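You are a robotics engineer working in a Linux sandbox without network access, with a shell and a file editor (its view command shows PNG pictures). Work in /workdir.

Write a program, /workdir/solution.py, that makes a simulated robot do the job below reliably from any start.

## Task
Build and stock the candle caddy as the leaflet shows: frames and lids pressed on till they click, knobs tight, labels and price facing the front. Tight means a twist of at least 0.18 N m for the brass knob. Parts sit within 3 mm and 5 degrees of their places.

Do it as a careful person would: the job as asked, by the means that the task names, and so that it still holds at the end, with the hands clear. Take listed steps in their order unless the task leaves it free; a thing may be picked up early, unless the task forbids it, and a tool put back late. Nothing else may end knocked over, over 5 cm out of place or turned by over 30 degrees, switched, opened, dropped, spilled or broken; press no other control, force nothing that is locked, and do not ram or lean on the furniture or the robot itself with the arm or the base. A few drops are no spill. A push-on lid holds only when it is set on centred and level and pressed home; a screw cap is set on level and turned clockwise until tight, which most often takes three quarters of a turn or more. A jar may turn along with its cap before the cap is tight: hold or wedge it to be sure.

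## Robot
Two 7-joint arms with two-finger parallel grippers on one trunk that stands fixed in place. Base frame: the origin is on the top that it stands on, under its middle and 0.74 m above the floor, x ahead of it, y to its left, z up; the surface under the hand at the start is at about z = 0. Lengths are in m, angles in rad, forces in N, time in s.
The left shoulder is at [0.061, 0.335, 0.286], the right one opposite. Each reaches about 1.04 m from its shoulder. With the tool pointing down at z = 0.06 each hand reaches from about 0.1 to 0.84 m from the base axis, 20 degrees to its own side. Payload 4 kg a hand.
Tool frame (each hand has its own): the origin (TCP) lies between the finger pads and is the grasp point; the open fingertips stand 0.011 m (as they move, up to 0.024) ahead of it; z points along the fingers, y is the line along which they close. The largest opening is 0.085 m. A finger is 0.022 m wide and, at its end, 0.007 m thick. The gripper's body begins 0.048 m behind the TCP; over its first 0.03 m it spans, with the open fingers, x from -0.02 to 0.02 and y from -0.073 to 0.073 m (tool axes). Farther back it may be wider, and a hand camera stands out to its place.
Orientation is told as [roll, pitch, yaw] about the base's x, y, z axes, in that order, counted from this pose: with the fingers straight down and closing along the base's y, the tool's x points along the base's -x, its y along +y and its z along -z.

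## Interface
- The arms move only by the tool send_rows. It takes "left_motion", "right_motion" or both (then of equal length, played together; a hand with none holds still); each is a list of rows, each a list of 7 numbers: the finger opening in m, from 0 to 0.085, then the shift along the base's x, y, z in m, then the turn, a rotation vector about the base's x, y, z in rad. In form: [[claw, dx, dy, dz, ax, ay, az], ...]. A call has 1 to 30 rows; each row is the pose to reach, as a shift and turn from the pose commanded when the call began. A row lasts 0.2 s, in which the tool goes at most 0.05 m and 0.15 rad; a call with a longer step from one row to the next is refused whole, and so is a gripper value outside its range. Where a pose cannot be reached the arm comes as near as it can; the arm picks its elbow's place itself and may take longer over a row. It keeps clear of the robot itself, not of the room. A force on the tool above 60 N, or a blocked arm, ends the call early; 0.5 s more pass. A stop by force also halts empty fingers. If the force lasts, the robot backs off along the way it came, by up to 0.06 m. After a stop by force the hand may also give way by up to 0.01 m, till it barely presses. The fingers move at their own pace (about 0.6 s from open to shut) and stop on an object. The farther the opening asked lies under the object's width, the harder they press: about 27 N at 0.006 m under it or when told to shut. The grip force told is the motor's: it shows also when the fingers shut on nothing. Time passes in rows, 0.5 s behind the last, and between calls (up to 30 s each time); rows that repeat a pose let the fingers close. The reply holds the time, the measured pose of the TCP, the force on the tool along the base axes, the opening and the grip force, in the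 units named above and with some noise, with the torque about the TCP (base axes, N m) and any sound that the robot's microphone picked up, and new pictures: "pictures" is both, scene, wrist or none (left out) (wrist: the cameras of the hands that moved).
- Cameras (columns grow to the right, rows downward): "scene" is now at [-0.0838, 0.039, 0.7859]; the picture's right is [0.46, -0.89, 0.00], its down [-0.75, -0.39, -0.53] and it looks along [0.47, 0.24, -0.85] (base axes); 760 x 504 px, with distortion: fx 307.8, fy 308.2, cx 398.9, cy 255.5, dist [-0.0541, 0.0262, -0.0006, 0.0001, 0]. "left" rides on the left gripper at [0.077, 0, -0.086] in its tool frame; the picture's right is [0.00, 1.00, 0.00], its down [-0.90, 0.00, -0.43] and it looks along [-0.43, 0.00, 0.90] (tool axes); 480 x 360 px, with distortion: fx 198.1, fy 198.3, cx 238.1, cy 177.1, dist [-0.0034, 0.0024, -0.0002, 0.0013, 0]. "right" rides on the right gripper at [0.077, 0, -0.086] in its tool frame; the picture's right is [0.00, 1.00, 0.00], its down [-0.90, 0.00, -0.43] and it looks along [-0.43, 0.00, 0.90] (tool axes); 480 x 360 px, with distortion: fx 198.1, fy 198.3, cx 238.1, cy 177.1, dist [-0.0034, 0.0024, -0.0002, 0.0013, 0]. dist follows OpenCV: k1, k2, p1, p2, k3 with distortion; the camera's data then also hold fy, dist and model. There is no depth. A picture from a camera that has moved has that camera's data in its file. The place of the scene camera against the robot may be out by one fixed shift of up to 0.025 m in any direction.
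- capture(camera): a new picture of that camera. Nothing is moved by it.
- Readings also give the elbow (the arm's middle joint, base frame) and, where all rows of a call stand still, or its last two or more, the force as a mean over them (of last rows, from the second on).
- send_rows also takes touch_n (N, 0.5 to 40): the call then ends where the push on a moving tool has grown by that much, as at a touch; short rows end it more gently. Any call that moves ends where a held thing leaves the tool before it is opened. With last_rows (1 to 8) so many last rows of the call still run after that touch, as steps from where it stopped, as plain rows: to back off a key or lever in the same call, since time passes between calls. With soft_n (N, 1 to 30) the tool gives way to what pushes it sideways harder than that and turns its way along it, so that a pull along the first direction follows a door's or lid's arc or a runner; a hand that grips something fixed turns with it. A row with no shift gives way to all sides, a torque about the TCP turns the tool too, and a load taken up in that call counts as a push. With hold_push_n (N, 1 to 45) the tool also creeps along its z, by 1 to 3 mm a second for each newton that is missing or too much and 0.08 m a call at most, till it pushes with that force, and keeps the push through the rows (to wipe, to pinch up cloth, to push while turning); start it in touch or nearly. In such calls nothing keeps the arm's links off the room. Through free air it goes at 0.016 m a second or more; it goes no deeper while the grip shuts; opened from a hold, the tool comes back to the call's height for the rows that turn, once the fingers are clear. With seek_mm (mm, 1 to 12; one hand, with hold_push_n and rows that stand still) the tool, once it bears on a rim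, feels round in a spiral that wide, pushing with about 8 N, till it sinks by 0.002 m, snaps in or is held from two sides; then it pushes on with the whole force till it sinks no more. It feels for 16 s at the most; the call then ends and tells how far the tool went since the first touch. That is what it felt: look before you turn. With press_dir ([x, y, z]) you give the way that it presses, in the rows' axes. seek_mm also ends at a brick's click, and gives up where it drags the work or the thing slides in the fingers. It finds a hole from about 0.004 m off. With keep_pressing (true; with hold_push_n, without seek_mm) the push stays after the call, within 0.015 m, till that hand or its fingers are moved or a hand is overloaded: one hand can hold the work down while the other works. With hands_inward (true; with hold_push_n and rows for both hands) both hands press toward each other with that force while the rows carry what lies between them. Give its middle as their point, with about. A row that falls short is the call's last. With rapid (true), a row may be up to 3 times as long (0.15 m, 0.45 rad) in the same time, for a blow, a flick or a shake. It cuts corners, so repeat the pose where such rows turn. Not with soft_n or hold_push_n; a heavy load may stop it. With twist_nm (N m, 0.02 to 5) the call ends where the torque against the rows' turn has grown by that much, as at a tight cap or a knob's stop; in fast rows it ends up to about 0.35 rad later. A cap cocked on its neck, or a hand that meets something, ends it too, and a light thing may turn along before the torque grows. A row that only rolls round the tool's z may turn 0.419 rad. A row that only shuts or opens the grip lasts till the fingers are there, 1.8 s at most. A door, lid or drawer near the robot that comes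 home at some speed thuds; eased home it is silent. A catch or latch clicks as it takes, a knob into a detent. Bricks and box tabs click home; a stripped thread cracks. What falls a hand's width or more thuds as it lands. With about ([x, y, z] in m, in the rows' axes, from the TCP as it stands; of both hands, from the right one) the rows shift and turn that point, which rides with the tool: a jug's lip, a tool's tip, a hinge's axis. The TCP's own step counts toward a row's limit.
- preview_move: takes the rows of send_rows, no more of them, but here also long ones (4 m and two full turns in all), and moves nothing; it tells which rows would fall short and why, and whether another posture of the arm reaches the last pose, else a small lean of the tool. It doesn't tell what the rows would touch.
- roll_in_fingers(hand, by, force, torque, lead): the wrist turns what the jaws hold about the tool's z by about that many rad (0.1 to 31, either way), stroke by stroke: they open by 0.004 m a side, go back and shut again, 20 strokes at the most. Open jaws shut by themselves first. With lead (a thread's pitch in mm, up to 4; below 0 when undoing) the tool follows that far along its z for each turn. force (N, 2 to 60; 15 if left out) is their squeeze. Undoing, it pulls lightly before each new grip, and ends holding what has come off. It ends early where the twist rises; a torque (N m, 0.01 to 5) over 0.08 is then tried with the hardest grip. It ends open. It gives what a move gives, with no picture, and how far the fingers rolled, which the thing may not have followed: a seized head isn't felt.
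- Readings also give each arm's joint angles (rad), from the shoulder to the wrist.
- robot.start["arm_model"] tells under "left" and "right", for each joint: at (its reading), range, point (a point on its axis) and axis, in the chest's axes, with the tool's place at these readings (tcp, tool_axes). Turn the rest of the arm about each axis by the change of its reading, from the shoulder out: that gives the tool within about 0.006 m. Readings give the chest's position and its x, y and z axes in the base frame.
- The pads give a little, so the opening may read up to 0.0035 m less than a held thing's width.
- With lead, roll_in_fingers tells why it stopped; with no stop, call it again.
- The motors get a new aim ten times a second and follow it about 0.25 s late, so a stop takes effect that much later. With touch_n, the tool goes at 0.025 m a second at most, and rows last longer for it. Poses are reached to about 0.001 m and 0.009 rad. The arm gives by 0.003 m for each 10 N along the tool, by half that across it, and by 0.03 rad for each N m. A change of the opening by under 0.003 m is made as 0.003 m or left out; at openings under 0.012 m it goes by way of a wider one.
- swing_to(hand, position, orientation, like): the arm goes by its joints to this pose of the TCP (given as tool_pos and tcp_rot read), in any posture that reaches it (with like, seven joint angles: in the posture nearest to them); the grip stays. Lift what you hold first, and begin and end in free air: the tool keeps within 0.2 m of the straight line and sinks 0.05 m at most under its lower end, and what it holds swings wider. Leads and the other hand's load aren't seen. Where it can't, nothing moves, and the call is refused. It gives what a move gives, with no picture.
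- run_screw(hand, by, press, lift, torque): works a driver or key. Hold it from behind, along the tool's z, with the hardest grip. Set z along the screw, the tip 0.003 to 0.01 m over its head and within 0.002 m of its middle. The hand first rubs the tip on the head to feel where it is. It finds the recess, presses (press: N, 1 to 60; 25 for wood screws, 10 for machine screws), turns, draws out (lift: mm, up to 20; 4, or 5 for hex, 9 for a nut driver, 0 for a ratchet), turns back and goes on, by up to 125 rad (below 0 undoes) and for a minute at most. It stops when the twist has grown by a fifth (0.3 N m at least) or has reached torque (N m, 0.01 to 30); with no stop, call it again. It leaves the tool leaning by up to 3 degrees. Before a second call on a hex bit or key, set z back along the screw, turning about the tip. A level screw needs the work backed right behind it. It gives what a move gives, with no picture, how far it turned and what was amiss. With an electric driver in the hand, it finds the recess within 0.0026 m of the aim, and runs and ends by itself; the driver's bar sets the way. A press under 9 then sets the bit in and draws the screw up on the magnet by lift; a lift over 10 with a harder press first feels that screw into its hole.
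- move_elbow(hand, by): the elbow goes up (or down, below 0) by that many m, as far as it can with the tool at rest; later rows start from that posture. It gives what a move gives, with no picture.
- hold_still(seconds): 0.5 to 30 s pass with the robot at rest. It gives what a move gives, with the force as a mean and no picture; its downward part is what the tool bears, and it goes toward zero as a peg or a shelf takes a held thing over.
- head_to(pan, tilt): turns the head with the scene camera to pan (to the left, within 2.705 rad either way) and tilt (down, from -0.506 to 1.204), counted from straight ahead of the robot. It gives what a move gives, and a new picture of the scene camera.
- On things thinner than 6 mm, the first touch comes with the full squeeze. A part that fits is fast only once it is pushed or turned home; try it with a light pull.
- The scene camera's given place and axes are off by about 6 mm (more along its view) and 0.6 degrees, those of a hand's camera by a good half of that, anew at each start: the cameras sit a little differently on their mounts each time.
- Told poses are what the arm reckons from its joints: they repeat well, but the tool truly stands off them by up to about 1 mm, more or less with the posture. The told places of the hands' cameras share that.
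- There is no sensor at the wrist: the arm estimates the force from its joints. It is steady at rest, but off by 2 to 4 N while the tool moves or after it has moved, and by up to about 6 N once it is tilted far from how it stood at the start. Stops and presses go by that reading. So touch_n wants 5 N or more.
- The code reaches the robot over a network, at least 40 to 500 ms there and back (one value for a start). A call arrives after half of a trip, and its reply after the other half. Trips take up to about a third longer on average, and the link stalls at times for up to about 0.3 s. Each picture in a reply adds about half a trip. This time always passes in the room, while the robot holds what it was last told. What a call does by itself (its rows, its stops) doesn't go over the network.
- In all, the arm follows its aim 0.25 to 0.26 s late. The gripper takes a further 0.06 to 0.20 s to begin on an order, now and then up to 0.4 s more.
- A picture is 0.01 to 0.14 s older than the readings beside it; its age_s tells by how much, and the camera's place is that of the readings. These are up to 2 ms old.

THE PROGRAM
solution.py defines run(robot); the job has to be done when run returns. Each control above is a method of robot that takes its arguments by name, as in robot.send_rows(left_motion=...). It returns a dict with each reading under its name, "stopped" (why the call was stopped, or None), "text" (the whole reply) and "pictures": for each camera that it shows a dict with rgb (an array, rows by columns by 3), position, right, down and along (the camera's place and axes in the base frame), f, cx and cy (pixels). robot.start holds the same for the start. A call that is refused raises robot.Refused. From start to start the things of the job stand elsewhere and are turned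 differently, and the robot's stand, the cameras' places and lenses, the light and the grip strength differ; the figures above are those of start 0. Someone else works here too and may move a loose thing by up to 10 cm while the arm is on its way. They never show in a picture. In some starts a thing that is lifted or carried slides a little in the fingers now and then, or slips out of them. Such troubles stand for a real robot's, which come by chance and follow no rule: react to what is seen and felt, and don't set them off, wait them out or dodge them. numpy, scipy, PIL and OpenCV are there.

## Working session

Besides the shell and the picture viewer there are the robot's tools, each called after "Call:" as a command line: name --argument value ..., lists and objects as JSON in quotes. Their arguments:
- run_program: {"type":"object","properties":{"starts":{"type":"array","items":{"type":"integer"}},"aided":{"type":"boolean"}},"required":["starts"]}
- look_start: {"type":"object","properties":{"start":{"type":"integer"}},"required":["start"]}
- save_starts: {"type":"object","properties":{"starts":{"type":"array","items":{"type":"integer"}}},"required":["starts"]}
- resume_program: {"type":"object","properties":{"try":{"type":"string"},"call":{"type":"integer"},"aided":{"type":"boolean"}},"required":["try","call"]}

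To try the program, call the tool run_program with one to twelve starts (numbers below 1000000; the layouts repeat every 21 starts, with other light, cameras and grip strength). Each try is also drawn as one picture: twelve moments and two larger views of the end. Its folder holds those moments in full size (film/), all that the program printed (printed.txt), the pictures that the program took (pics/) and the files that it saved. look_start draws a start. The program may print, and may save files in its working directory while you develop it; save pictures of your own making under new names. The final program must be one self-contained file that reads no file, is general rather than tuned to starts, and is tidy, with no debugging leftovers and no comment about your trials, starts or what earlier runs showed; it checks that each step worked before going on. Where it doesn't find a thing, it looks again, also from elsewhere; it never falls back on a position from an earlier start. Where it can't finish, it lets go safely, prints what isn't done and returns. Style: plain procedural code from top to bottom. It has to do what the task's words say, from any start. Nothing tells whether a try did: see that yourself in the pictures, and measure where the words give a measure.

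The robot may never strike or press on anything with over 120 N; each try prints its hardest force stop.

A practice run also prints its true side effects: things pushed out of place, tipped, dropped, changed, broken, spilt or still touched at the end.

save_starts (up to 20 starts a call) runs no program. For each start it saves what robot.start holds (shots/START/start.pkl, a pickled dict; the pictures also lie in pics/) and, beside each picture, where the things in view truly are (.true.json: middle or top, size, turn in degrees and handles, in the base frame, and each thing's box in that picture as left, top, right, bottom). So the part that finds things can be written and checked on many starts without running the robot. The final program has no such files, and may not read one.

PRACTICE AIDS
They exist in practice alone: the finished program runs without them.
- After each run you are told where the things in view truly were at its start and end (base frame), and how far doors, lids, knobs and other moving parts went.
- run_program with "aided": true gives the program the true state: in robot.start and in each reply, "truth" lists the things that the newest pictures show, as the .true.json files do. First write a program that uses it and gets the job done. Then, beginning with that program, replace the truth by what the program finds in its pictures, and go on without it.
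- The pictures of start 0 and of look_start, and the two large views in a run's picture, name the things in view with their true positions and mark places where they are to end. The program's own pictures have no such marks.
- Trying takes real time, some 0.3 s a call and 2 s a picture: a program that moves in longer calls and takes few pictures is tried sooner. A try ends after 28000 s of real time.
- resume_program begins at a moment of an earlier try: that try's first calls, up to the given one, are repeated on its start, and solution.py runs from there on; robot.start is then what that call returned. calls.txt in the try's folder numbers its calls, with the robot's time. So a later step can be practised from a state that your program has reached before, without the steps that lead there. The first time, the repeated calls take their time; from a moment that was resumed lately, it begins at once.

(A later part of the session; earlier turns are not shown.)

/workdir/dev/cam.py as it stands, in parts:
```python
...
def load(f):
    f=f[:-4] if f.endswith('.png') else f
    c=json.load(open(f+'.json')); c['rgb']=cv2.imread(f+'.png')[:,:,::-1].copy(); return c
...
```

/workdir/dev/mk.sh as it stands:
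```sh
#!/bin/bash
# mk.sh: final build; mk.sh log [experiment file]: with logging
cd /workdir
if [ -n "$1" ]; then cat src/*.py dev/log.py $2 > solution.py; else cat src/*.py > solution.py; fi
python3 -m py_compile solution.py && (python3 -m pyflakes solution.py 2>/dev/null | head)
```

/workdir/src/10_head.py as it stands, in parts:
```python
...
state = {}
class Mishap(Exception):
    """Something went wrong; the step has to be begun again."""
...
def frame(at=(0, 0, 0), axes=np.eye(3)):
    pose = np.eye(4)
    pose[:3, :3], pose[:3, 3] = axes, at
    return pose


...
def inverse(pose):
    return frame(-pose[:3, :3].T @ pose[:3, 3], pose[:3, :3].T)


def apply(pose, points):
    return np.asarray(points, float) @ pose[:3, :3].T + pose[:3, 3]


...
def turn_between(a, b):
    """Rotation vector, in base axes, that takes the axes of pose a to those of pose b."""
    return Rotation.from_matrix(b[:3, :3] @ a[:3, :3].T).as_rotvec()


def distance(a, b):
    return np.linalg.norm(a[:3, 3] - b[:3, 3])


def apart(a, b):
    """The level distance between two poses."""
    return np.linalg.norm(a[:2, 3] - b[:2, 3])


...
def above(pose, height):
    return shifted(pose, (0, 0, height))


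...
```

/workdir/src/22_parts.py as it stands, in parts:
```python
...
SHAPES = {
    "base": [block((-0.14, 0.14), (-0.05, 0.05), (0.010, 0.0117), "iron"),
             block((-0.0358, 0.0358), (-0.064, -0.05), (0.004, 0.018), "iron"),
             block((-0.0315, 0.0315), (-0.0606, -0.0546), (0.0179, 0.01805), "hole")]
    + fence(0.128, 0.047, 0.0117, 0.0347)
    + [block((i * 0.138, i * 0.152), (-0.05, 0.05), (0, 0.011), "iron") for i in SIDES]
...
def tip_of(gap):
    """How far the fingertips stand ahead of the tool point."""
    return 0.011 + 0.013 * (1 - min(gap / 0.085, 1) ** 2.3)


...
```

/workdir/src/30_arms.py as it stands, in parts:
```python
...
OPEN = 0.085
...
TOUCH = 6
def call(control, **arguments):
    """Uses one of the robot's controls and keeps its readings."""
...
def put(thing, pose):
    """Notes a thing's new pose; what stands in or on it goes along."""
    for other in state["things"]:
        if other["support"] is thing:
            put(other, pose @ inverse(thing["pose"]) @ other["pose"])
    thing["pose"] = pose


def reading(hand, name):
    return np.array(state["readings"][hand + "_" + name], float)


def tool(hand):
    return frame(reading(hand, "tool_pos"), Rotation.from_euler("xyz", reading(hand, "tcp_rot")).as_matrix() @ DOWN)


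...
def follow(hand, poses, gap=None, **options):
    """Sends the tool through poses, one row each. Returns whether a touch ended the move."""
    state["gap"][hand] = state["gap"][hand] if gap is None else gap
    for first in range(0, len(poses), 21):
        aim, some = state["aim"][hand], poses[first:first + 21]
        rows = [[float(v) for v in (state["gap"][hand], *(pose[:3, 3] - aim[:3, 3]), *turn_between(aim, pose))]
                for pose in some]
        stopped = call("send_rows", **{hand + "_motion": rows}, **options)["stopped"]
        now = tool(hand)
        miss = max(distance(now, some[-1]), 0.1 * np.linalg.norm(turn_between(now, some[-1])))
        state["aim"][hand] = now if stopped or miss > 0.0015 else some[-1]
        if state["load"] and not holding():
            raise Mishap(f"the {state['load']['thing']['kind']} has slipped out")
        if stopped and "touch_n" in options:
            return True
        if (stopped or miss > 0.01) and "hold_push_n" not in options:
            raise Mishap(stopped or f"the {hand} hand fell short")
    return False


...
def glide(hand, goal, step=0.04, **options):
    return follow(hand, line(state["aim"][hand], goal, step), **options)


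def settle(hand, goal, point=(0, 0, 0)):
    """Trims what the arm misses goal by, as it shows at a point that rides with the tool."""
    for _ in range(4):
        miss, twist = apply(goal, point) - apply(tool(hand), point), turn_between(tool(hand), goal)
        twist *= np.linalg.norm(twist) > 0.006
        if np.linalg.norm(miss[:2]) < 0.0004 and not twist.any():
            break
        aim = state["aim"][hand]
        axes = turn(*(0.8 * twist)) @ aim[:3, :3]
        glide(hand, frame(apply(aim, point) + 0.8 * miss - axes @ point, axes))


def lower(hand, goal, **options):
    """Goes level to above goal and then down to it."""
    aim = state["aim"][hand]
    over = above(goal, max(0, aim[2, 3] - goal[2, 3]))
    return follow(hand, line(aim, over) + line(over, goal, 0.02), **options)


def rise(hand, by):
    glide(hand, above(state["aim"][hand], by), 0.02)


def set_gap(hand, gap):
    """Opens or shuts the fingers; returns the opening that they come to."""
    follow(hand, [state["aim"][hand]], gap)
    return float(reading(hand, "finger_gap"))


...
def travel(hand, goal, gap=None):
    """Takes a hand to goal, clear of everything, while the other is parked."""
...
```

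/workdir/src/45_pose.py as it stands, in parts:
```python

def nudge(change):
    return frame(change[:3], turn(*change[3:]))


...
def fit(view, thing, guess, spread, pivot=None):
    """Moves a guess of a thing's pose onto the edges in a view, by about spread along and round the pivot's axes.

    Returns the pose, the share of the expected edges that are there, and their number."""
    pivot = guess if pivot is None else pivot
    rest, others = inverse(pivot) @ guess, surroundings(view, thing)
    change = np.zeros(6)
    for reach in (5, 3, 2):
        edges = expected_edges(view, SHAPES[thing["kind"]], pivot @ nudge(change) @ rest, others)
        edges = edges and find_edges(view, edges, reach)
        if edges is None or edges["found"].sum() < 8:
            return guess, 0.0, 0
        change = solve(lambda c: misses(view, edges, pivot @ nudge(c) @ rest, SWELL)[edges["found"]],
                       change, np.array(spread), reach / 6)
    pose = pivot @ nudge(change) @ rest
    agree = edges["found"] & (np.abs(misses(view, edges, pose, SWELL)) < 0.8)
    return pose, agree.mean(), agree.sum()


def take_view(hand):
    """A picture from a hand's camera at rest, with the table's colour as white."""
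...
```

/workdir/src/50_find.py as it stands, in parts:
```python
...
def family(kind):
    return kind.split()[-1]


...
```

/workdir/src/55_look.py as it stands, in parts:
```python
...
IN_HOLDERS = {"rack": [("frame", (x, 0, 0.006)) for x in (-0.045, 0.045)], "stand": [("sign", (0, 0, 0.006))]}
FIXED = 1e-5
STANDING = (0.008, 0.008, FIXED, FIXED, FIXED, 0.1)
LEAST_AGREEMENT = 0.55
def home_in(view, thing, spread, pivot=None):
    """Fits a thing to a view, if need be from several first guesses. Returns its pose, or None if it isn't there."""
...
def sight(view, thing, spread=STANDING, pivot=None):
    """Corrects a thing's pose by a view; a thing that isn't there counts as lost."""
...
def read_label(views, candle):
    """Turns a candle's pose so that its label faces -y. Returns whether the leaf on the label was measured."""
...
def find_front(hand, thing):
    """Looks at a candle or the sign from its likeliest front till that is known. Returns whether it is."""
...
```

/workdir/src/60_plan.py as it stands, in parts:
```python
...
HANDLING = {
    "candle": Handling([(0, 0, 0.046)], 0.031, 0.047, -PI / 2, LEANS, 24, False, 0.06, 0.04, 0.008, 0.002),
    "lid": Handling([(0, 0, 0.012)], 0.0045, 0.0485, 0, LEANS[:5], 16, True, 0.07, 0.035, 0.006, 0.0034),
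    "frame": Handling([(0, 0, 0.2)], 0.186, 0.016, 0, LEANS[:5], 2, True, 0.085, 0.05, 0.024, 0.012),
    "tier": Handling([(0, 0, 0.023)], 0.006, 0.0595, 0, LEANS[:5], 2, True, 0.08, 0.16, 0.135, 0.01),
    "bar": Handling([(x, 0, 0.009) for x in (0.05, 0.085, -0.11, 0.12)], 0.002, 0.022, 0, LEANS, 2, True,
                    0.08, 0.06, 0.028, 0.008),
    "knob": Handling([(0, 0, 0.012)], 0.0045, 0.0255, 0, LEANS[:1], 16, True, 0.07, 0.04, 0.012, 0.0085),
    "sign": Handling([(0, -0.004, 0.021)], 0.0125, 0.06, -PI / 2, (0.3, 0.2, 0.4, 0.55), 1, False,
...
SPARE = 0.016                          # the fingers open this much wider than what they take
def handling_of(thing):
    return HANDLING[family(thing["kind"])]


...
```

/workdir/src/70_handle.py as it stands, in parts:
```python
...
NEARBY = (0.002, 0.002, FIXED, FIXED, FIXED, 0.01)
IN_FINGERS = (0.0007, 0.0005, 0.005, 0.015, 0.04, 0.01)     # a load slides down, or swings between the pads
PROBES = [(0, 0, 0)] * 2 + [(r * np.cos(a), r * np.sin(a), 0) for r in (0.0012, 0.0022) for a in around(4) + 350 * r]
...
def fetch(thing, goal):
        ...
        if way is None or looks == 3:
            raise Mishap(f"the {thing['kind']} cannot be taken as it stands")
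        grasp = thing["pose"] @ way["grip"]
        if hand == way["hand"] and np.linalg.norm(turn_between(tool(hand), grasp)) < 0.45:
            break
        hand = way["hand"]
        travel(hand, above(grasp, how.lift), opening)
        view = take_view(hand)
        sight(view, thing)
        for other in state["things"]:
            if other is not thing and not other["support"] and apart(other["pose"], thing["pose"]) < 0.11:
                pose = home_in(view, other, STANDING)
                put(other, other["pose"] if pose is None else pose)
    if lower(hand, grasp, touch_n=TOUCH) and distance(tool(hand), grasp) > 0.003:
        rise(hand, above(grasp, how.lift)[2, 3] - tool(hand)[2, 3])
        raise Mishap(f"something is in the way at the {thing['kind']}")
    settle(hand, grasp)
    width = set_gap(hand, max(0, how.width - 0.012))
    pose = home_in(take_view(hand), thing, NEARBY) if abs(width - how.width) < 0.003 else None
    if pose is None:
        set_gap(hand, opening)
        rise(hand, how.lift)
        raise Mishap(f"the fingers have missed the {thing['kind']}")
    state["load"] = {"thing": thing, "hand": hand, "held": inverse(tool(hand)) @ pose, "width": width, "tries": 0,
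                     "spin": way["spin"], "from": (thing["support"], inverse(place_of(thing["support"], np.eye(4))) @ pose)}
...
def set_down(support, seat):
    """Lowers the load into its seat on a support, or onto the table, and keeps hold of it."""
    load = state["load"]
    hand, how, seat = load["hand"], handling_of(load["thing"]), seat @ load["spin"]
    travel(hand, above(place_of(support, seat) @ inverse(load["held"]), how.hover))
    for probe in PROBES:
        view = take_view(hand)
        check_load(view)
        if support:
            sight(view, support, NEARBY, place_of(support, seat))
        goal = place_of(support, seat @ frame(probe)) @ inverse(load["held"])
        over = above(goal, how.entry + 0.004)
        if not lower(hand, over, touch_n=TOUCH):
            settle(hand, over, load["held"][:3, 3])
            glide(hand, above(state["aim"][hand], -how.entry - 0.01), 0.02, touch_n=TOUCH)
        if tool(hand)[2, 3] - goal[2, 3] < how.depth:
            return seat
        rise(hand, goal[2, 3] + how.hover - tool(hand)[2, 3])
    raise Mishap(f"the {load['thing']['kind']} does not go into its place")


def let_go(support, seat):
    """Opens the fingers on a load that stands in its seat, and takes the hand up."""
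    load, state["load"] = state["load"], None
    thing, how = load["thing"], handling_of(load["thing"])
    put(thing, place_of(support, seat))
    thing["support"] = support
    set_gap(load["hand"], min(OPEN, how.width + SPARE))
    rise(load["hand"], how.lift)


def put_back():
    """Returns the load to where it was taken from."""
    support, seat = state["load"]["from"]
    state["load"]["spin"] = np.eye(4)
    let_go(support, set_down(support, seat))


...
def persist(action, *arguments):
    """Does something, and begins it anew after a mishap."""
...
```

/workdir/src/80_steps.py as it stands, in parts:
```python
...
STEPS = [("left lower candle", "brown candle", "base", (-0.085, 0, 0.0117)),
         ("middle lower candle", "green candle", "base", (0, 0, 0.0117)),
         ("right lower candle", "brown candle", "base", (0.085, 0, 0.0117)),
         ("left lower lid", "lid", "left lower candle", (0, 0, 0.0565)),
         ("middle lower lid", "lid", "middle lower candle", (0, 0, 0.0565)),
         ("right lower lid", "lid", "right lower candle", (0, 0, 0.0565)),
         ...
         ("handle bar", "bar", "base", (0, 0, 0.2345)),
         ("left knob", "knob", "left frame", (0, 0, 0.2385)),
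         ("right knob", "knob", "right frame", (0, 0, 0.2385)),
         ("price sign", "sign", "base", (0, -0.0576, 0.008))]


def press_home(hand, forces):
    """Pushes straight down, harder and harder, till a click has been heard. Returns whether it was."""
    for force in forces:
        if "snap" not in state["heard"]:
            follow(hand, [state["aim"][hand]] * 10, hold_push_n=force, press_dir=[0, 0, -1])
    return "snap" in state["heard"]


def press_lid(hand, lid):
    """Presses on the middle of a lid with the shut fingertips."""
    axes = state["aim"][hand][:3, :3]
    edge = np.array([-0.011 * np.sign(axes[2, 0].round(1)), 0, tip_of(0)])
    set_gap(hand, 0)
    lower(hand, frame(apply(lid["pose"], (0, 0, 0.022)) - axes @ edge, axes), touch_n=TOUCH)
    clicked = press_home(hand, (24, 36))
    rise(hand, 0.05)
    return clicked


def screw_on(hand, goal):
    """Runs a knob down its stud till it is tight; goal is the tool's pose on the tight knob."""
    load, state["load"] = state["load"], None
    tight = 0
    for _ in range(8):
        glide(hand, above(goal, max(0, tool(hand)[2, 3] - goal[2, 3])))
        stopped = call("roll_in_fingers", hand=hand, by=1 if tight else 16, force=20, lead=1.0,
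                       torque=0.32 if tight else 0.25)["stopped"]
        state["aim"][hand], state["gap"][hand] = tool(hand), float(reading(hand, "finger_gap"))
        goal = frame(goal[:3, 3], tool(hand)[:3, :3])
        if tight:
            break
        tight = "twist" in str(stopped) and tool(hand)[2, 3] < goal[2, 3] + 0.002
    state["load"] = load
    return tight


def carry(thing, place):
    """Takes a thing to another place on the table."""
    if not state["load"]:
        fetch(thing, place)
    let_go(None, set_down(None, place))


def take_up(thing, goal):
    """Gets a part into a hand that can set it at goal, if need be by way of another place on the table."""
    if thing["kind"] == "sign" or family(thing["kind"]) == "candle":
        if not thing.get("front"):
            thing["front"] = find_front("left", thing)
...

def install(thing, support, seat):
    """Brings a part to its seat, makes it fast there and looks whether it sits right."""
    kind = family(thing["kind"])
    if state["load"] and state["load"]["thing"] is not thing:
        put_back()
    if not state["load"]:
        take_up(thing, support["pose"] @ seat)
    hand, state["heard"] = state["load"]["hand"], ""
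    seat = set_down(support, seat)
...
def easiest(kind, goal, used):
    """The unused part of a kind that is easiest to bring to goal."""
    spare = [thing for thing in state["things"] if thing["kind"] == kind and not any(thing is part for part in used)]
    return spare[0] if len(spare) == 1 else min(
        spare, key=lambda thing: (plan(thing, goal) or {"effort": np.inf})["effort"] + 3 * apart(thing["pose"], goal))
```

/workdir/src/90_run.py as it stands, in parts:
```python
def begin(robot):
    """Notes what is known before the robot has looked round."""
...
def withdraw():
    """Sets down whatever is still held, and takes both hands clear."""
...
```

```bash
cd /workdir && cat dev/log.py dev/eng.py; cat tmp/setup.py
```

```text
# ---- development logging
import time as _time, pickle as _pickle, traceback as _tb, os as _os, sys as _sys
np.set_printoptions(precision=4,suppress=True,linewidth=200)
_log=open('log.txt','w'); _G=globals(); _S={'calls':0,'truth':[],'last':{},'t0':_time.time(),'depth':0}
_NAMES={'caddy base':'base','upper tier':'tier','wooden handle bar':'bar','small brown candle':'brown candle','small green candle':'green candle','chalk price sign':'sign','end frame':'frame','brass knob':'knob','small candle lid':'lid'}
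def _L(*a): print(*a,file=_log,flush=True)
def _pp(P): return f"{(1000*P[:3,3]).round(1)} {np.degrees(Rotation.from_matrix(P[:3,:3]).as_euler('xyz')).round(1)}"
def _wrapf(name):
    def deco(f):
        inner=_G[name]; _G[name]=lambda *a,**k: f(inner,*a,**k)
    return deco
_minit=Mishap.__init__
def _mi(self,*a):
    _minit(self,*a); _L('!!! MISHAP',a,'call',_S['calls'],' < '.join(f.name for f in _tb.extract_stack()[::-1] if f.name[0] not in '_<')[:120])
Mishap.__init__=_mi
@_wrapf('call')
def _call(inner,control,**k):
    _S['calls']+=1; r=inner(control,**k)
    if 'truth' in r and r.get('pictures'): _S['truth']=r['truth']['things'] if isinstance(r['truth'],dict) else r['truth']
    if control in('capture','hold_still') and not r.get('heard'): return r
    h=k.get('hand') or ('right' if 'right_motion' in k else 'left'); rows=k.get(h+'_motion',[]); s=state['readings']
    opts={a:b for a,b in k.items() if a not in(h+'_motion','hand','position','orientation','like','press_dir')}
    _L(f"  #{_S['calls']} t{s['t']:.0f} {h[0]} {control if control!='send_rows' else len(rows)} {opts or ''} p{(1000*tool(h)[:3,3]).round(1)} F{np.round(s[h+'_wrist_force'],0)} gap{1000*s[h+'_finger_gap']:.1f} q3 {s[h+'_joint angles'][2]:.2f} q7 {s[h+'_joint angles'][6]:.2f}",
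       *( ['STOP',r['stopped'][:110]] if r.get('stopped') else []),*(['HEARD',r['heard']] if r.get('heard') else []))
    odd=[l for l in r['text'].split('\n') if l.split(':')[0] not in _S['known'] and 'mean force' not in l and 'joints allow' not in l and 'stopped' not in l and l.strip()]
    if odd: _L('     TEXT',str(odd)[:400])
    return r
def _true(thing,pose):
    c=apply(pose,{'base':(0,-0.007,0)}.get(thing['kind'],(0,0,0)))
    T=[t for t in _S['truth'] if _NAMES.get(t['name'])==thing['kind']]
    if not T: return ''
    t=min(T,key=lambda t:np.hypot(t['centre'][0]-c[0],t['centre'][1]-c[1])+abs(t['foot_top_z'][0]-c[2]))
    dy=np.degrees(wrap(yaw_of(pose)-np.radians(t['yaw'])))
    if thing['kind'] in('frame','tier','bar'): dy=(dy+90)%180-90
    if thing['kind'] in('lid','knob'): dy=0
    return f"ERR {1000*(c[0]-t['centre'][0]):.1f} {1000*(c[1]-t['centre'][1]):.1f} {1000*(c[2]-t['foot_top_z'][0]):.1f} yaw {dy:.1f} tilt {t['tilt']}"
@_wrapf('take_view')
def _tv(inner,hand):
    v=inner(hand); v['call']=_S['calls']; v['hand']=hand
    _S.setdefault('views',[]).append(dict(call=v['call'],hand=hand,tool=v['tool'],gap=v['gap'],camera=v['camera'],truth=_S['truth'],things=[(t['kind'],t['pose']) for t in state['things']],load=state['load'] and [t is state['load']['thing'] for t in state['things']].index(True)))
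    return v
@_wrapf('fit')
def _fit(inner,*a,**k):
    r=inner(*a,**k); _S.setdefault('fits',[]).append(r); return r
@_wrapf('home_in')
def _hi(inner,view,thing,spread,pivot=None):
    _S['fits']=[]; P=inner(view,thing,spread,pivot); F=_S['fits']; b=max(F,key=lambda r:r[1]*min(r[2],30)); Q=thing['pose']
    A=(Q if pivot is None else pivot)[:3,:3].T
    _S.setdefault('hi',[]).append(dict(call=view.get('call'),index=[t is thing for t in state['things']].index(True),start=Q,spread=spread,pivot=pivot,result=P,things=[(t['kind'],t['pose']) for t in state['things']]))
    _L(f"    fit@{view.get('call')} {thing['kind']} {'HELD ' if spread is IN_FINGERS else ''}{'NONE ' if P is None else ''}q{b[1]:.2f} n{b[2]} x{len(F)} moved {(1000*A@(b[0][:3,3]-Q[:3,3])).round(1)} {(1000*A@turn_between(Q,b[0])).round(0)} at {(1000*b[0][:3,3]).round(1)}",_true(thing,b[0]))
    return P
for _n in('read_label','read_price'):
    @_wrapf(_n)
    def _rl(inner,views,thing):
        Q=thing['pose']; r=inner(views,thing); _L(f"    front@{views[-1].get('call')} {r} turned {np.degrees(turn_between(Q,thing['pose'])[2]):.1f} off camera {np.degrees(wrap(heading_of(views[-1]['tool'])-yaw_of(thing['pose'])+PI/2)):.0f}",_true(thing,thing['pose'])); return r
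@_wrapf('plan')
def _plan(inner,thing,goal):
    t=_time.time(); r=inner(thing,goal)
    _L(f"    plan {thing['kind']} {thing['pose'][:2,3].round(3)}",r and f"{r['hand']} e{r['effort']:.2f} head {np.degrees(heading_of(r['grip'])):.0f} lean {np.arccos(min(1,-r['grip'][2,2])):.1f}",f'{_time.time()-t:.1f}s'); return r
@_wrapf('calibrate')
def _cal(inner,hand,base):
    inner(hand,base); _L('  mount',hand,_pp(state['mount'][hand]),'base',_pp(base['pose']),_true(base,base['pose']))
@_wrapf('survey')
def _sv(inner):
    inner()
    for t in state['things']: _L('   ',t['kind'],_pp(t['pose']))
@_wrapf('persist')
def _per(inner,action,*a):
    if action is _G['install']:
        _L(f"== install {a[0]['kind']} call {_S['calls']} t{state['readings']['t']:.0f} real {_time.time()-_S['t0']:.0f} cpu {_time.process_time():.0f}")
    return inner(action,*a)
for _n in('fetch','set_down','let_go','search','stopover','put_back','press_lid','screw_on','find_front','withdraw'):
    def _mk(n):
        @_wrapf(n)
        def _w(inner,*a):
            _L(' -',n); return inner(*a)
    _mk(_n)
@_wrapf('easiest')
def _ea(inner,kind,goal,used):
    used=list(used); _os.makedirs('states',exist_ok=True)
    _pickle.dump(({k:v for k,v in state.items() if k not in('robot','readings')},used),open(f"states/{_S['calls']}.pkl",'wb'))
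    return inner(kind,goal,used)
@_wrapf('run')
def _run(inner,robot):
    _S['known']=set(robot.start)|{'taken','heard'}
    try: (_G.get('_experiment') or inner)(robot)
    finally:
        _pickle.dump((_S.get('views'),_S.get('hi')),open('views.pkl','wb'))
        _L(f"END calls {_S['calls']} t{state['readings']['t']:.0f} real {_time.time()-_S['t0']:.0f} cpu {_time.process_time():.0f}")
from scipy.optimize import least_squares
import glob,json,pickle,os
_root='/workdir/src/'
for _f in sorted(glob.glob(_root+'*.py')):
    exec(compile(open(_f).read(),_f,'exec'),globals())
np.set_printoptions(precision=4,suppress=True,linewidth=170)
CAM_IN_TOOL=frame((0.077,0,-0.086),np.array([[0,1,0],[-0.9029,0,-0.4298],[-0.4298,0,0.9029]]).T)
def loadview(f,mount=None,gap=0.085):
    f=f[:-4] if f.endswith('.png') else f
    c=json.load(open(f+'.json')); rgb=cv2.imread(f+'.png')[:,:,::-1].astype(np.float32)
    A=np.array([c['right'],c['down'],c['along']]).T;U,_,Vt=np.linalg.svd(A)
    told=frame(c['position'],U@Vt)
    g=rgb.sum(2); white=np.median(rgb[g>np.percentile(g,70)],0)
    v=dict(rgb=rgb/white,raw=rgb,told=told,camera=told,lens=np.array([[c['f'],0,c['cx']],[0,c['fy'],c['cy']],[0,0,1]]),dist=np.array(c['dist'],float),gap=gap,name=f)
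    v['tool']=told@inverse(CAM_IN_TOOL)
    if mount is not None: v['camera']=told@frame(mount[:3],turn(*mount[3:]))
    return v
def overlay(view,edges_list,sc=3,gamma=0.7):
    im=(255*np.clip(view['rgb']*0.9,0,1)**gamma).astype(np.uint8)[:,:,::-1]
    im=cv2.resize(im,None,fx=sc,fy=sc,interpolation=cv2.INTER_CUBIC)
    for e in edges_list:
        if e is None: continue
        for i,p in enumerate(e['pixels']):
            q=tuple(int(round(x)) for x in (p+0.5)*sc-0.5)
            ok='found' in e and e['found'][i]
            cv2.circle(im,q,1,((0,255,0) if np.linalg.norm(e['target'][i]-p)<0.6 else (0,200,255)) if ok else (0,0,255),-1)
    return im
def wireframe(view,scene,sc=3,gamma=0.6):
    H,W=view['rgb'].shape[:2]
    im=(255*np.clip(view['rgb']*0.9,0,1)**gamma).astype(np.uint8)[:,:,::-1]
    im=cv2.resize(im,None,fx=sc,fy=sc,interpolation=cv2.INTER_CUBIC)
    for solids,pose in scene:
        for s in solids:
            sh,d,w=edges_of(s,apply(inverse(pose@s['pose']),view['camera'][:3,3]),view['lens'][0,0]*1.5)
            P=apply(pose@s['pose'],sh*s['half']);px=project(view,P)
            ok=in_picture(view,px,0)
            if not ok.any(): continue
            P,px,w=P[ok],px[ok],w[ok]
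            vis=cast(view,scene,px)[1]>np.linalg.norm(P-view['camera'][:3,3],axis=1)-0.0005-4*w
            for p in px[vis]:
                q=np.round((p+0.5)*sc-0.5).astype(int); im[q[1],q[0]]=(0,0,255)
    return im
def ortho(view,pose,nx,ny,res):
    u,v=np.meshgrid((np.arange(nx)-(nx-1)/2)*res,-(np.arange(ny)-(ny-1)/2)*res)
    im=sample(view['rgb'],project(view,apply(pose,np.stack([u,v,0*u],-1))))
    return (255*np.clip(im*0.9,0,1)**0.6).astype(np.uint8)[:,:,::-1].copy()
def ruler(im,res,step=0.01):
    H,W=im.shape[:2]
    for t in np.arange(-0.3,0.3,step):
        x=int(round(t/res+(W-1)/2));y=int(round(t/res+(H-1)/2));big=abs(round(t/step))%5==0
        cv2.line(im,(x,0),(x,14 if big else 6),(0,0,255));cv2.line(im,(0,y),(14 if big else 6,y),(0,0,255))
    return im
def finger_tip(gap): return 0.011+0.013*(1-(gap/0.085)**2.3)
def grip0(gap):
    tip=finger_tip(gap);g=gap/2
    s=[block((-0.04,0.04),(-0.045,0.045),(-0.09,-0.066),'unknown'),block((-0.021,0.021),(-0.075,0.075),(-0.09,-0.046),'unknown')]
    for k in(-1,1):
        s+=[block((-0.013,0.013),(k*(g-0.001),k*(g+0.017)),(tip-0.04,tip+0.002),'unknown'),block((-0.022,0.022),(k*(g-0.012),k*(g+0.04)),(-0.05,tip-0.034),'unknown')]
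    return s
def geofit(views,make,par,poses,free,mount,fitmount=False,reaches=(6,3,2,2),others=lambda v:[],full=False,which=None):
    """par: dict of geometry; poses: list of [x,y,yaw,(z)] ; which: pose index per view"""
    which=which or [0]*len(views)
    x=np.r_[mount,-0.1,np.ravel(poses),[par[k] for k in free]]; L=len(poses[0]); n=len(poses)*L
    def unpack(x):
        p=dict(par);p.update(zip(free,x[7+n:]))
        Ps=[frame((a[0],a[1],a[3] if L>3 else 0),(turn(a[4],a[5],0) if L>4 else np.eye(3))@turn(z=a[2])) for a in x[7:7+n].reshape(-1,L)]
        return frame(x[:3],turn(*x[3:6])),x[6],Ps,make(p),p
    x0=x.copy()
    for reach in reaches:
        M,sw,Ps,S,p=unpack(x);E=[]
        for v,w in zip(views,which):
            v['camera']=v['told']@M
            e=expected_edges(v,S,Ps[w],[(hand_solids(v['gap']),v['tool'])]+others(v)); E.append(e and find_edges(v,e,reach))
        def res(x):
            M,sw,Ps,S,p=unpack(x);out=[]
            PO=np.array([s['pose'] for s in S]);HA=np.array([s['half'] for s in S])
            for v,e,w in zip(views,E,which):
                if e is None: continue
                o=e['owner'];loc=e['shares']*HA[o];BO=np.array([s['bore'] for s in S])[o];rad=np.hypot(*e['shares'][:,:2].T);inn=(BO>0)&(rad<0.999)
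                loc[inn,:2]=e['shares'][inn,:2]/rad[inn,None]*BO[inn,None];pts=np.einsum('nij,nj->ni',PO[o,:3,:3],loc)+PO[o,:3,3]
                out.append(misses(v,dict(e,points=pts),Ps[w],sw,v['told']@M)[e['found']])
            out.append((x[:6]-x0[:6])*(10 if fitmount else 1e6)); out.append((x[7+n:]-x0[7+n:])*100); out.append([(x[6]+0.1)*1e4]); out.append(x[7:7+n]-x0[7:7+n])
            return np.concatenate(out)
        r=least_squares(res,x,loss='soft_l1',f_scale=reach/8,x_scale=1e-3,max_nfev=25);x=r.x
    M,sw,Ps,S,p=unpack(x)
    print('mount',x[:6],'swell',round(x[6],3),'poses',x[7:7+n],'mad',np.median(np.abs(r.fun)),len(r.fun))
    print({k:round(float(p[k])*1000,2) for k in free})
    for v in views: v['camera']=v['told']@M
    return x[:6],Ps,S,p,E

def crop(v,scene,P,w=480,h=480,sc=6,gamma=1.0):
    x,y=(project(v,np.array(P,float))*sc).astype(int); im=cv2.copyMakeBorder(wireframe(v,scene,sc,gamma),h,h,w,w,0); return im[y+h//2:y+h//2+h,x+w//2:x+w//2+w]

NAMES={'caddy base':'base','upper tier':'tier','wooden handle bar':'bar','small brown candle':'brown candle','small green candle':'green candle','chalk price sign':'sign','end frame':'frame','brass knob':'knob','small candle lid':'lid'}
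def truth_things(s):
    T=[]
    seen=set()
    for f in sorted(glob.glob(f'/workdir/shots/{s%21}/pics/*.true.json')):
        for t in json.load(open(f))['things']:
            if t['name'] not in NAMES: continue
            key=(t['name'],tuple(t['centre']))
            if key in seen: continue
            seen.add(key)
            k=NAMES[t['name']]; P=upright(*t['centre'][:2],t['foot_top_z'][0],np.radians(t['yaw']))
            if k=='base': P=P@frame((0,0.007,0))
            T.append(dict(kind=k,pose=P))
            if k=='sign': T.append(dict(kind='stand',pose=P@frame((0,0,-0.006))))
    F=[t['pose'] for t in T if t['kind']=='frame']
    if len(F)==2: T.append(dict(kind='rack',pose=upright(*(F[0][:2,3]+F[1][:2,3])/2,0,yaw_of(F[0]))))
    return T
def survey_views(s,run='018'):
    return [loadview(f) for f in sorted(glob.glob(f'/workdir/runs/{run}_start{s}/pics/*left.png'))[1:6]]

def rundir(run,s): return f'/workdir/runs/{int(run):03d}_start{s}'
_cache={}
def runlog(run,s):
    if (run,s) not in _cache: _cache[run,s]=pickle.load(open(rundir(run,s)+'/views.pkl','rb'))
    return _cache[run,s]
def runview(run,s,call):
    """the view taken at a call; sets state['things'] as they were believed then"""
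    V,H=runlog(run,s); r=[v for v in V if v['call']==call][0]
    F=sorted((f for f in glob.glob(rundir(run,s)+'/pics/*.png') if not os.path.basename(f).startswith('000')),key=lambda f:int(os.path.basename(f).split('_')[0]))
    v=loadview(F[[x is r for x in V].index(True)])
    v=whiten(dict(v,rgb=v['raw'],camera=r['camera'],tool=r['tool'],gap=r['gap'],truth=r['truth'],load=r['load'],call=call))
    state['things']=[dict(kind=k,pose=P,support=None) for k,P in r['things']]
    return v
def runfits(run,s,call): return [h for h in runlog(run,s)[1] if h['call']==call]
def fitpic(v,thing,pose,sc=3,box=None):
    e=expected_edges(v,SHAPES[thing['kind']],pose,surroundings(v,thing)); e=e and find_edges(v,e,2)
    im=overlay(v,[e],sc)
    if box:
        px=project(v,apply(pose,SURFACES[thing['kind']]).mean(0)); x,y=(px*sc).astype(int); im=cv2.copyMakeBorder(im,box*3,box*3,box*3,box*3,0); x=int(np.clip(x,0,480*sc));y=int(np.clip(y,0,360*sc)); im=im[y+box*3-box//2:y+box*3+box//2,x+box*3-box//2:x+box*3+box//2]
    return im
exec(open('dev/eng.py').read())
import time,sys,pickle
class R: pass
def setup(s):
    r=R(); r.start=pickle.load(open(f'shots/{s}/start.pkl','rb')); begin(r)
    T=truth_things(s)
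    for t in T: t['support']=None
    for t in T:
        if t['kind']=='frame': t['support']=[x for x in T if x['kind']=='rack'][0]
        if t['kind']=='sign': t['support']=[x for x in T if x['kind']=='stand'][0]
    rng=np.random.default_rng(s); state['things']=T
    for k,n,lo,hi in(('lid',5,(0.36,-0.2),(0.56,0.0)),('brown candle',3,(0.25,0.5),(0.45,0.68)),('green candle',2,(0.25,0.5),(0.45,0.68))):
        while sum(t['kind']==k for t in T)<n:
            P=upright(*rng.uniform(lo,hi),0,0)
            if nearest([bounds_of(SURFACES[k])],apply(inverse(P),obstacles()))>0.02: T.append(dict(kind=k,pose=P,support=None))
    fence_off()
    state['parked']={'right'}
    return T
```

```bash
cd /workdir && grep -n "== install" runs/021_start0/log.txt | head -20; awk '/== install lid/{c++} c==1' runs/021_start0/log.txt | sed -E 's/\[ +/[/g; s/ +\]/]/g; s/([0-9])\.([] ])/\1\2/g; s/  +/ /g' | cut -c1-190 | head -50
```

```text
73:== install brown candle call 71 t147 real 101 cpu 13
109:== install green candle call 97 t182 real 128 cpu 16
150:== install brown candle call 128 t219 real 161 cpu 19
200:== install lid call 166 t265 real 198 cpu 22
236:== install lid call 192 t300 real 225 cpu 23
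301:== install lid call 242 t364 real 281 cpu 26
331:== install frame call 264 t398 real 306 cpu 27
== install lid call 166 t265 real 198 cpu 22
 plan lid [0.396 -0.02] left e0.14 head -23 lean 0.0 0.2s
 - fetch
 plan lid [0.396 -0.02] left e0.14 head -23 lean 0.0 0.2s
 #167 t270 l 12 p[395.3 -20.3 94.5] F[-1 0 -1] gap63.2 q3 -0.17 q7 -0.53
 fit@169 lid q1.00 n74 x1 moved [6.2 -0.6 -0] [0 0 70] at [402.2 -20.6 -0] ERR -125.8 29.4 -0.0 yaw 0.0 tilt 0
 fit@169 lid q1.00 n74 x1 moved [3.5 -3.5 -0] [0 0 69] at [439.5 -111.5 -0] ERR -88.5 -61.5 -0.0 yaw 0.0 tilt 0
 plan lid [0.402 -0.021] left e0.10 head -23 lean 0.0 0.2s
 #170 t275 l 5 {'touch_n': 6} p[401.8 -20.4 24.8] F[-0 -0 1] gap63.2 q3 -0.13 q7 -0.59
 #171 t276 l 1 p[401.9 -20.5 25.2] F[-0 -0 0] gap63.2 q3 -0.13 q7 -0.59
 #172 t277 l 1 p[401.9 -20.5 25.1] F[-0 -0 0] gap47.2 q3 -0.13 q7 -0.59
 fit@174 lid q1.00 n71 x1 moved [-0.2 -0.3 0] [0 0 0] at [402 -21 0] ERR -126.0 29.0 0.0 yaw 0.0 tilt 0
 #175 t279 l 4 p[401.5 -20.9 95.5] F[-0 0 -1] gap47.2 q3 -0.15 q7 -0.58
 - set_down
 #176 t282 l 8 p[361.5 142.6 128.6] F[-0 -1 -1] gap47.2 q3 -0.09 q7 -0.54
 fit@178 lid HELD q0.99 n70 x1 moved [0 0.1 -0.6] [-2 -20 -0] at [361.5 141.8 103.9] ERR -202.5 114.8 103.9 yaw 0.0 tilt 0
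 fit@178 brown candle q0.86 n19 x1 moved [-0.9 0.8 -0] [0 0 0] at [361 142.3 11.7] ERR -1.0 0.3 -0.3 yaw 0.0 tilt 0
 #179 t284 l 3 {'touch_n': 6} p[359.6 142.5 102.5] F[-0 0 -0] gap47.2 q3 -0.07 q7 -0.57
 #180 t285 l 1 p[359.8 142.3 102.7] F[-0 0 -0] gap47.2 q3 -0.07 q7 -0.57
 #181 t286 l 1 p[360.9 142.7 102.8] F[-0 -0 -1] gap47.2 q3 -0.07 q7 -0.57
 #182 t287 l 1 p[360.2 143.8 102.6] F[-1 -0 -0] gap47.2 q3 -0.07 q7 -0.56
 #183 t288 l 1 p[360 142.1 102.8] F[-0 -0 -0] gap47.2 q3 -0.07 q7 -0.57
 #184 t289 l 1 {'touch_n': 6} p[360.1 142 94.6] F[-0 -0 2] gap47.2 q3 -0.07 q7 -0.57 STOP stopped in row 1 (left hand): the force on the tool changed by as much as was asked; the commanded p
 - let_go
 #185 t290 l 1 p[360 142 94.5] F[-0 -0 0] gap64.4 q3 -0.07 q7 -0.57
 #186 t291 l 4 p[360.2 142.2 164.6] F[-0 0 -2] gap64.4 q3 -0.09 q7 -0.55
 fit@188 lid q1.00 n44 x1 moved [-0.8 -0.1 0] [0 0 -0] at [360.3 142 68.2] ERR -203.7 115.0 68.2 yaw 0.0 tilt 0
 - press_lid
 #189 t294 l 1 p[360.3 142 164.2] F[-1 0 -1] gap0.0 q3 -0.09 q7 -0.55
 #190 t296 l 4 {'touch_n': 6} p[359.2 142.2 113.6] F[-1 0 0] gap0.0 q3 -0.08 q7 -0.56
 #191 t299 l 10 {'hold_push_n': 24} p[360.5 141.7 108.7] F[-4 2 24] gap0.0 q3 -0.08 q7 -0.56 HEARD snap
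 #192 t300 l 3 p[359.5 142.9 148.9] F[-1 0 -1] gap0.0 q3 -0.09 q7 -0.55
 plan lid [0.556 -0.184] left e0.52 head -23 lean 0.2 0.3s
 plan lid [0.56 0.028] left e0.12 head -0 lean 0.0 0.2s
 plan lid [0.524 -0.048] left e0.13 head -23 lean 0.0 0.2s
 plan lid [0.439 -0.111] left e0.12 head -23 lean 0.0 0.2s
```

```bash
cd /workdir && awk '/== install frame/{c++} c==1' runs/021_start0/log.txt | sed -E 's/\[ +/[/g; s/ +\]/]/g; s/([0-9])\.([] ])/\1\2/g; s/  +/ /g' | cut -c1-190 | head -42
```

```text
== install frame call 264 t398 real 306 cpu 27
 plan frame [0.287 -0.047] left e0.13 head 180 lean 0.0 0.0s
 - fetch
 plan frame [0.287 -0.047] left e0.13 head 180 lean 0.0 0.0s
 #265 t402 l 20 p[285.9 -47.5 300.4] F[-0 -1 1] gap32.0 q3 -0.56 q7 0.50
 fit@267 frame q0.96 n179 x1 moved [-3.9 -3.9 -0] [-0 0 23] at [289.8 -51.9 6] ERR -0.2 0.1 -0.0 yaw 1.0 tilt 0
 fit@267 rack q0.88 n84 x2 moved [-6.1 -4.8 -0] [0 0 22] at [283.9 -98.7 -0] 
 plan frame [0.293 -0.058] left e0.05 head 180 lean 0.0 0.0s
 #268 t408 l 6 {'touch_n': 6} p[292.5 -58.4 215] F[-1 1 -1] gap32.0 q3 -0.52 q7 0.41
 #269 t409 l 1 p[292.2 -58.4 214.8] F[-2 1 -1] gap16.0 q3 -0.52 q7 0.41
 fit@271 frame q0.78 n166 x1 moved [6.1 2.1 0] [-0 0 -9] at [291.3 -52.1 6] ERR -0.7 0.9 -0.0 yaw 0.7 tilt 1
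 #272 t412 l 5 p[292.9 -57.7 300.5] F[-0 1 -2] gap16.0 q3 -0.54 q7 0.46
 - set_down
 #273 t414 l 5 p[357.7 75.9 270.9] F[-0 0 -2] gap16.0 q3 -0.49 q7 0.79
 fit@275 frame HELD q0.97 n96 x1 moved [0.1 -0.2 -0.7] [-5 2 6] at [356.7 81.1 62.3] ERR -1.3 0.1 0.3 yaw 0.7 tilt 0
 fit@275 base q0.98 n52 x1 moved [0.3 0.3 0] [-0 -0 0] at [366.2 226.5 -0] ERR -0.9 0.1 -0.0 yaw 0.2 tilt 0
 #276 t417 l 3 {'touch_n': 6} p[356.1 75.7 248.1] F[-0 1 -2] gap16.0 q3 -0.48 q7 0.75
 #277 t419 l 2 {'touch_n': 6} p[356.2 75.6 221.9] F[-1 1 -1] gap16.0 q3 -0.47 q7 0.73 STOP stopped in row 2 (left hand): the force on the tool changed by as much as was asked; the commanded 
 #278 t421 l 10 {'hold_push_n': 24} p[356.6 74.1 217.5] F[-5 3 21] gap16.0 q3 -0.47 q7 0.73 HEARD snap
 - let_go
 #279 t423 l 1 p[356.2 75.2 217.2] F[-0 0 -1] gap32.4 q3 -0.47 q7 0.73
 #280 t424 l 5 p[355.9 76 292] F[-0 -0 -2] gap32.4 q3 -0.49 q7 0.78
!!! MISHAP ('the left hand fell short',) call 280 follow < glide < rise < let_go < install < persist < run
 plan frame [0.357 0.082] left e0.31 head 180 lean 0.0 0.0s
 - fetch
 plan frame [0.357 0.082] left e0.31 head 180 lean 0.0 0.0s
 #281 t426 l 2 p[357.5 81.7 306.5] F[-1 -0 -2] gap32.4 q3 -0.49 q7 0.83
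 fit@283 frame q0.98 n51 x1 moved [-0.1 0.3 -0] [-0 0 -0] at [356.3 81.7 12] ERR -0.7 0.7 -0.0 yaw 0.2 tilt 0
 plan frame [0.356 0.082] left e0.30 head 180 lean 0.0 0.0s
 #284 t431 l 6 {'touch_n': 6} p[357 81.4 221] F[0 -0 -1] gap32.4 q3 -0.47 q7 0.78
 #285 t432 l 1 p[356.1 82.3 221.7] F[-0 -0 -1] gap32.4 q3 -0.48 q7 0.78
 #286 t432 l 1 p[356.7 81.2 221.9] F[-0 -1 -1] gap32.4 q3 -0.48 q7 0.78
 #287 t433 l 1 p[356.6 81.3 221.8] F[-0 -1 -1] gap32.4 q3 -0.48 q7 0.78
 #288 t434 l 1 p[356.1 82.1 221.7] F[-0 -1 -1] gap32.4 q3 -0.48 q7 0.78
 #289 t435 l 1 p[356.3 82.1 221.7] F[1 -0 -1] gap16.0 q3 -0.48 q7 0.78
 fit@291 frame q0.96 n52 x1 moved [1.2 0.1 0] [0 0 3] at [356.3 82.9 12] ERR 0.3 1.9 -0.0 yaw 0.4 tilt 0
 #292 t438 l 5 p[355.6 82.2 306.7] F[-2 -1 -2] gap16.0 q3 -0.49 q7 0.83 HEARD pop
 - set_down
 #293 t438 l 2 p[356.7 80.1 271.1] F[-0 -1 -0] gap16.0 q3 -0.49 q7 0.81
 fit@295 frame HELD q0.99 n101 x1 moved [1.1 1.1 0.2] [-5 5 3] at [355.4 80.2 61.4] ERR -0.6 0.2 -0.6 yaw 0.2 tilt 0
 fit@295 base q1.00 n59 x1 moved [-0.7 1.2 -0] [0 -0 -3] at [365 225.9 -0] ERR -2.1 0.4 -0.0 yaw 1.0 tilt 0
 #296 t441 l 3 {'touch_n': 6} p[355.1 80.3 249.3] F[-0 0 -1] gap16.0 q3 -0.48 q7 0.78
```

```bash
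cd /workdir && python3 - <<'E'
import re
def sub(f,a,b,n=1):
    s=open(f).read(); assert s.count(a)>=1,(f,a); open(f,'w').write(s.replace(a,b,n))
sub('src/30_arms.py','(stopped or miss > 0.01) and','(stopped or miss > 0.02) and')
sub('src/30_arms.py','''def settle(hand, goal, point=(0, 0, 0)):
    """Trims what the arm misses goal by, as it shows at a point that rides with the tool."""
    for _ in range(4):
        miss, twist = apply(goal, point) - apply(tool(hand), point), turn_between(tool(hand), goal)
        twist *= np.linalg.norm(twist) > 0.006
        if np.linalg.norm(miss[:2]) < 0.0004 and not twist.any():''','''def settle(hand, goal, within, point=(0, 0, 0)):
    """Trims what the arm misses goal by, as it shows at a point that rides with the tool."""
    for _ in range(3):
        miss, twist = apply(goal, point) - apply(tool(hand), point), turn_between(tool(hand), goal)
        twist *= np.linalg.norm(twist) > 0.007
        if np.linalg.norm(miss[:2]) < within and not twist.any():''')
sub('src/45_pose.py','''    change = np.zeros(6)
    for reach in (5, 3, 2):''','''    change, spread = np.zeros(6), np.array(spread)
    if all(solid["round"] for solid in SHAPES[thing["kind"]]):
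        spread[5] = FIXED
    for reach in (5, 3, 2):''')
sub('src/45_pose.py','change, np.array(spread), reach / 6)','change, spread, reach / 6)')
sub('src/55_look.py','FIXED = 1e-5\n','')
sub('src/45_pose.py','\ndef nudge','\nFIXED = 1e-5                           # the spread of what is known\n\n\ndef nudge')
sub('src/70_handle.py','''        sight(view, thing)
        for other in state["things"]:
            if other is not thing and not other["support"] and apart(other["pose"], thing["pose"]) < 0.11:
                pose = home_in(view, other, STANDING)
                put(other, other["pose"] if pose is None else pose)
''','''        for other in state["things"]:
            if other is not thing and not other["support"] and apart(other["pose"], thing["pose"]) < 0.11:
                pose = home_in(view, other, STANDING)
                put(other, other["pose"] if pose is None else pose)
        sight(view, thing)
''')
sub('src/70_handle.py','settle(hand, grasp)','settle(hand, grasp, 0.001)')
sub('src/70_handle.py','settle(hand, over, load["held"][:3, 3])','settle(hand, over, 0.0006, load["held"][:3, 3])')
sub('src/70_handle.py','''    thing["support"] = support
    set_gap''','''    thing.update(support=support, hand=load["hand"], grip=inverse(thing["pose"]) @ tool(load["hand"]))
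    set_gap''')
sub('src/60_plan.py','16, True, 0.07, 0.04, 0.012, 0.0085)','16, True, 0.07, 0.035, 0.0065, 0.003)')
sub('src/80_steps.py','(0, 0, 0.2385)','(0, 0, 0.2441)',2)
s=open('src/80_steps.py').read()
a=s.index('def press_lid'); b=s.index('def carry')
s=s[:a]+'''def press_lid(hand, lid):
    """Presses on the middle of a lid with the shut fingertips."""
    axes = state["aim"][hand][:3, :3]
    edge = np.array([-0.011 * np.sign(axes[2, 0].round(1)), 0, tip_of(0)])
    set_gap(hand, 0)
    lower(hand, frame(apply(lid["pose"], (0, 0, 0.022)) - axes @ edge, axes), touch_n=TOUCH)
    clicked = press_home(hand, (24, 36))
    rise(hand, 0.05)
    if not clicked:
        lid["support"] = None
        raise Mishap("the lid does not click")


def roll(hand, by, torque):
    """Turns a knob clockwise down its stud. Returns whether the twist has risen to torque."""
    stopped = call("roll_in_fingers", hand=hand, by=by, force=20, lead=1.0, torque=torque)["stopped"]
    state["aim"][hand], state["gap"][hand] = tool(hand), float(reading(hand, "finger_gap"))
    return "twist" in str(stopped)


def screw_on(hand, knob):
    """Runs a knob down its stud till it is tight."""
    loose = knob["pose"] @ knob["grip"]
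    lower(hand, loose, touch_n=TOUCH)
    for _ in range(6):
        tight = roll(hand, 16, 0.25)
        sunk = loose[2, 3] - tool(hand)[2, 3]
        glide(hand, frame(loose[:3, 3] - (0, 0, min(sunk, THREAD)), tool(hand)[:3, :3]))
        if tight:
            roll(hand, 1, 0.32)
            break
    set_gap(hand, HANDLING["knob"].width + SPARE)
    rise(hand, HANDLING["knob"].lift)
    if not tight:
        raise Mishap("the knob does not come tight")
    put(knob, above(knob["pose"], -THREAD))


'''+s[b:]
a=s.index('def install')
s=s[:a]+'''def bring(thing, support, seat):
    """Takes a part to its seat and leaves it there; a frame is pressed home first, a knob started on its thread."""
    if state["load"] and state["load"]["thing"] is not thing:
        put_back()
    if not state["load"]:
        take_up(thing, support["pose"] @ seat)
    hand, state["heard"] = state["load"]["hand"], ""
    seat = set_down(support, seat)
    if thing["kind"] == "frame" and not press_home(hand, (24, 36)):
        rise(hand, HANDLING["frame"].hover)
        raise Mishap("the frame does not click")
    if thing["kind"] == "knob":
        roll(hand, 3, 0.25)
    let_go(support, seat)
    thing["seat"] = seat


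def inspect(thing):
    """Looks whether a part sits right; if not, it counts as loose again."""
    hand, how, support = thing["hand"], handling_of(thing), thing["support"]
    over = above(thing["pose"] @ thing["grip"], how.lift)
    if distance(tool(hand), over) > 0.025:
        travel(hand, over, min(OPEN, how.width + SPARE))
    view = take_view(hand)
    pose, thing["support"] = home_in(view, thing, NEARBY if thing["kind"] not in ("tier", "bar") else PERCHED), None
    if pose is None:
        thing["lost"] = True
        raise Mishap(f"the {thing['kind']} has not stayed in its place")
    put(thing, pose)
    if family(thing["kind"]) == "candle" and not (read_label([view], thing) or find_front(hand, thing)):
        raise Mishap("the candle's label is not to be seen")
    goal = support["pose"] @ thing["seat"]
    if distance(thing["pose"], goal) > 0.003 or np.linalg.norm(turn_between(thing["pose"], goal)) > 0.05:
        raise Mishap(f"the {thing['kind']} does not sit right")
    thing["support"] = support


def install(thing, support, seat):
    """Brings a part to its seat, looks whether it sits right and makes it fast there."""
    if thing["support"] is not support:
        bring(thing, support, seat)
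    if "snap" in state["heard"]:
        return
    inspect(thing)
    if thing["kind"] == "lid":
        press_lid(thing["hand"], thing)
    if thing["kind"] == "knob":
        screw_on(thing["hand"], thing)
'''
s=s.replace('''(0, -0.0576, 0.008))]
''','''(0, -0.0576, 0.008))]
THREAD = 0.0056                        # a knob runs this far down its stud
''')
open('src/80_steps.py','w').write(s)
sub('src/70_handle.py','IN_FINGERS =','PERCHED = (0.002, 0.002, 0.003, 0.02, 0.02, 0.01)\nIN_FINGERS =')
sub('dev/log.py',"'screw_on',","'screw_on','inspect',")
E
cat > dev/resume.py <<'E'

def _experiment(robot):
    begin(robot)
    st,used=_pickle.load(open(RESUME,'rb')); state.update(st); _S['calls']=int(RESUME.split('/')[-1][:-4])
    done=dict(zip(['base']+[s[0] for s in STEPS],used))
    try:
        for name, kind, support, at in STEPS[len(used)-1:UPTO]:
            part = easiest(kind, done[support]["pose"] @ frame(at), done.values())
            persist(install, part, done[support], frame(at))
            done[name] = part
        for thing in state["things"]:
            if "home" in thing:
                persist(carry, thing, thing["home"])
        print("The caddy is built and stocked.")
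    except Mishap as mishap:
        print(f"Stopped: {mishap}.")
    withdraw()
E
cat > dev/res.sh <<'E'
#!/bin/bash
# res.sh run start call [upto]: build for resume_program
cd /workdir
python3 - "$@" <<'P'
import sys,base64
r,s,c=sys.argv[1:4]; up=sys.argv[4] if len(sys.argv)>4 else 'None'
b=base64.b64encode(open(f'runs/{int(r):03d}_start{s}/states/{c}.pkl','rb').read())
t=open('dev/resume.py').read().replace("_pickle.load(open(RESUME,'rb'))","_pickle.loads(__import__('base64').b64decode(_BLOB))")
open('tmp/_res.py','w').write(f"\nRESUME='x/{c}.pkl'; UPTO={up}\n_BLOB={b!r}\n"+t)
P
dev/mk.sh log tmp/_res.py
E
chmod +x dev/res.sh; dev/mk.sh log
```

```text
(no output)
```

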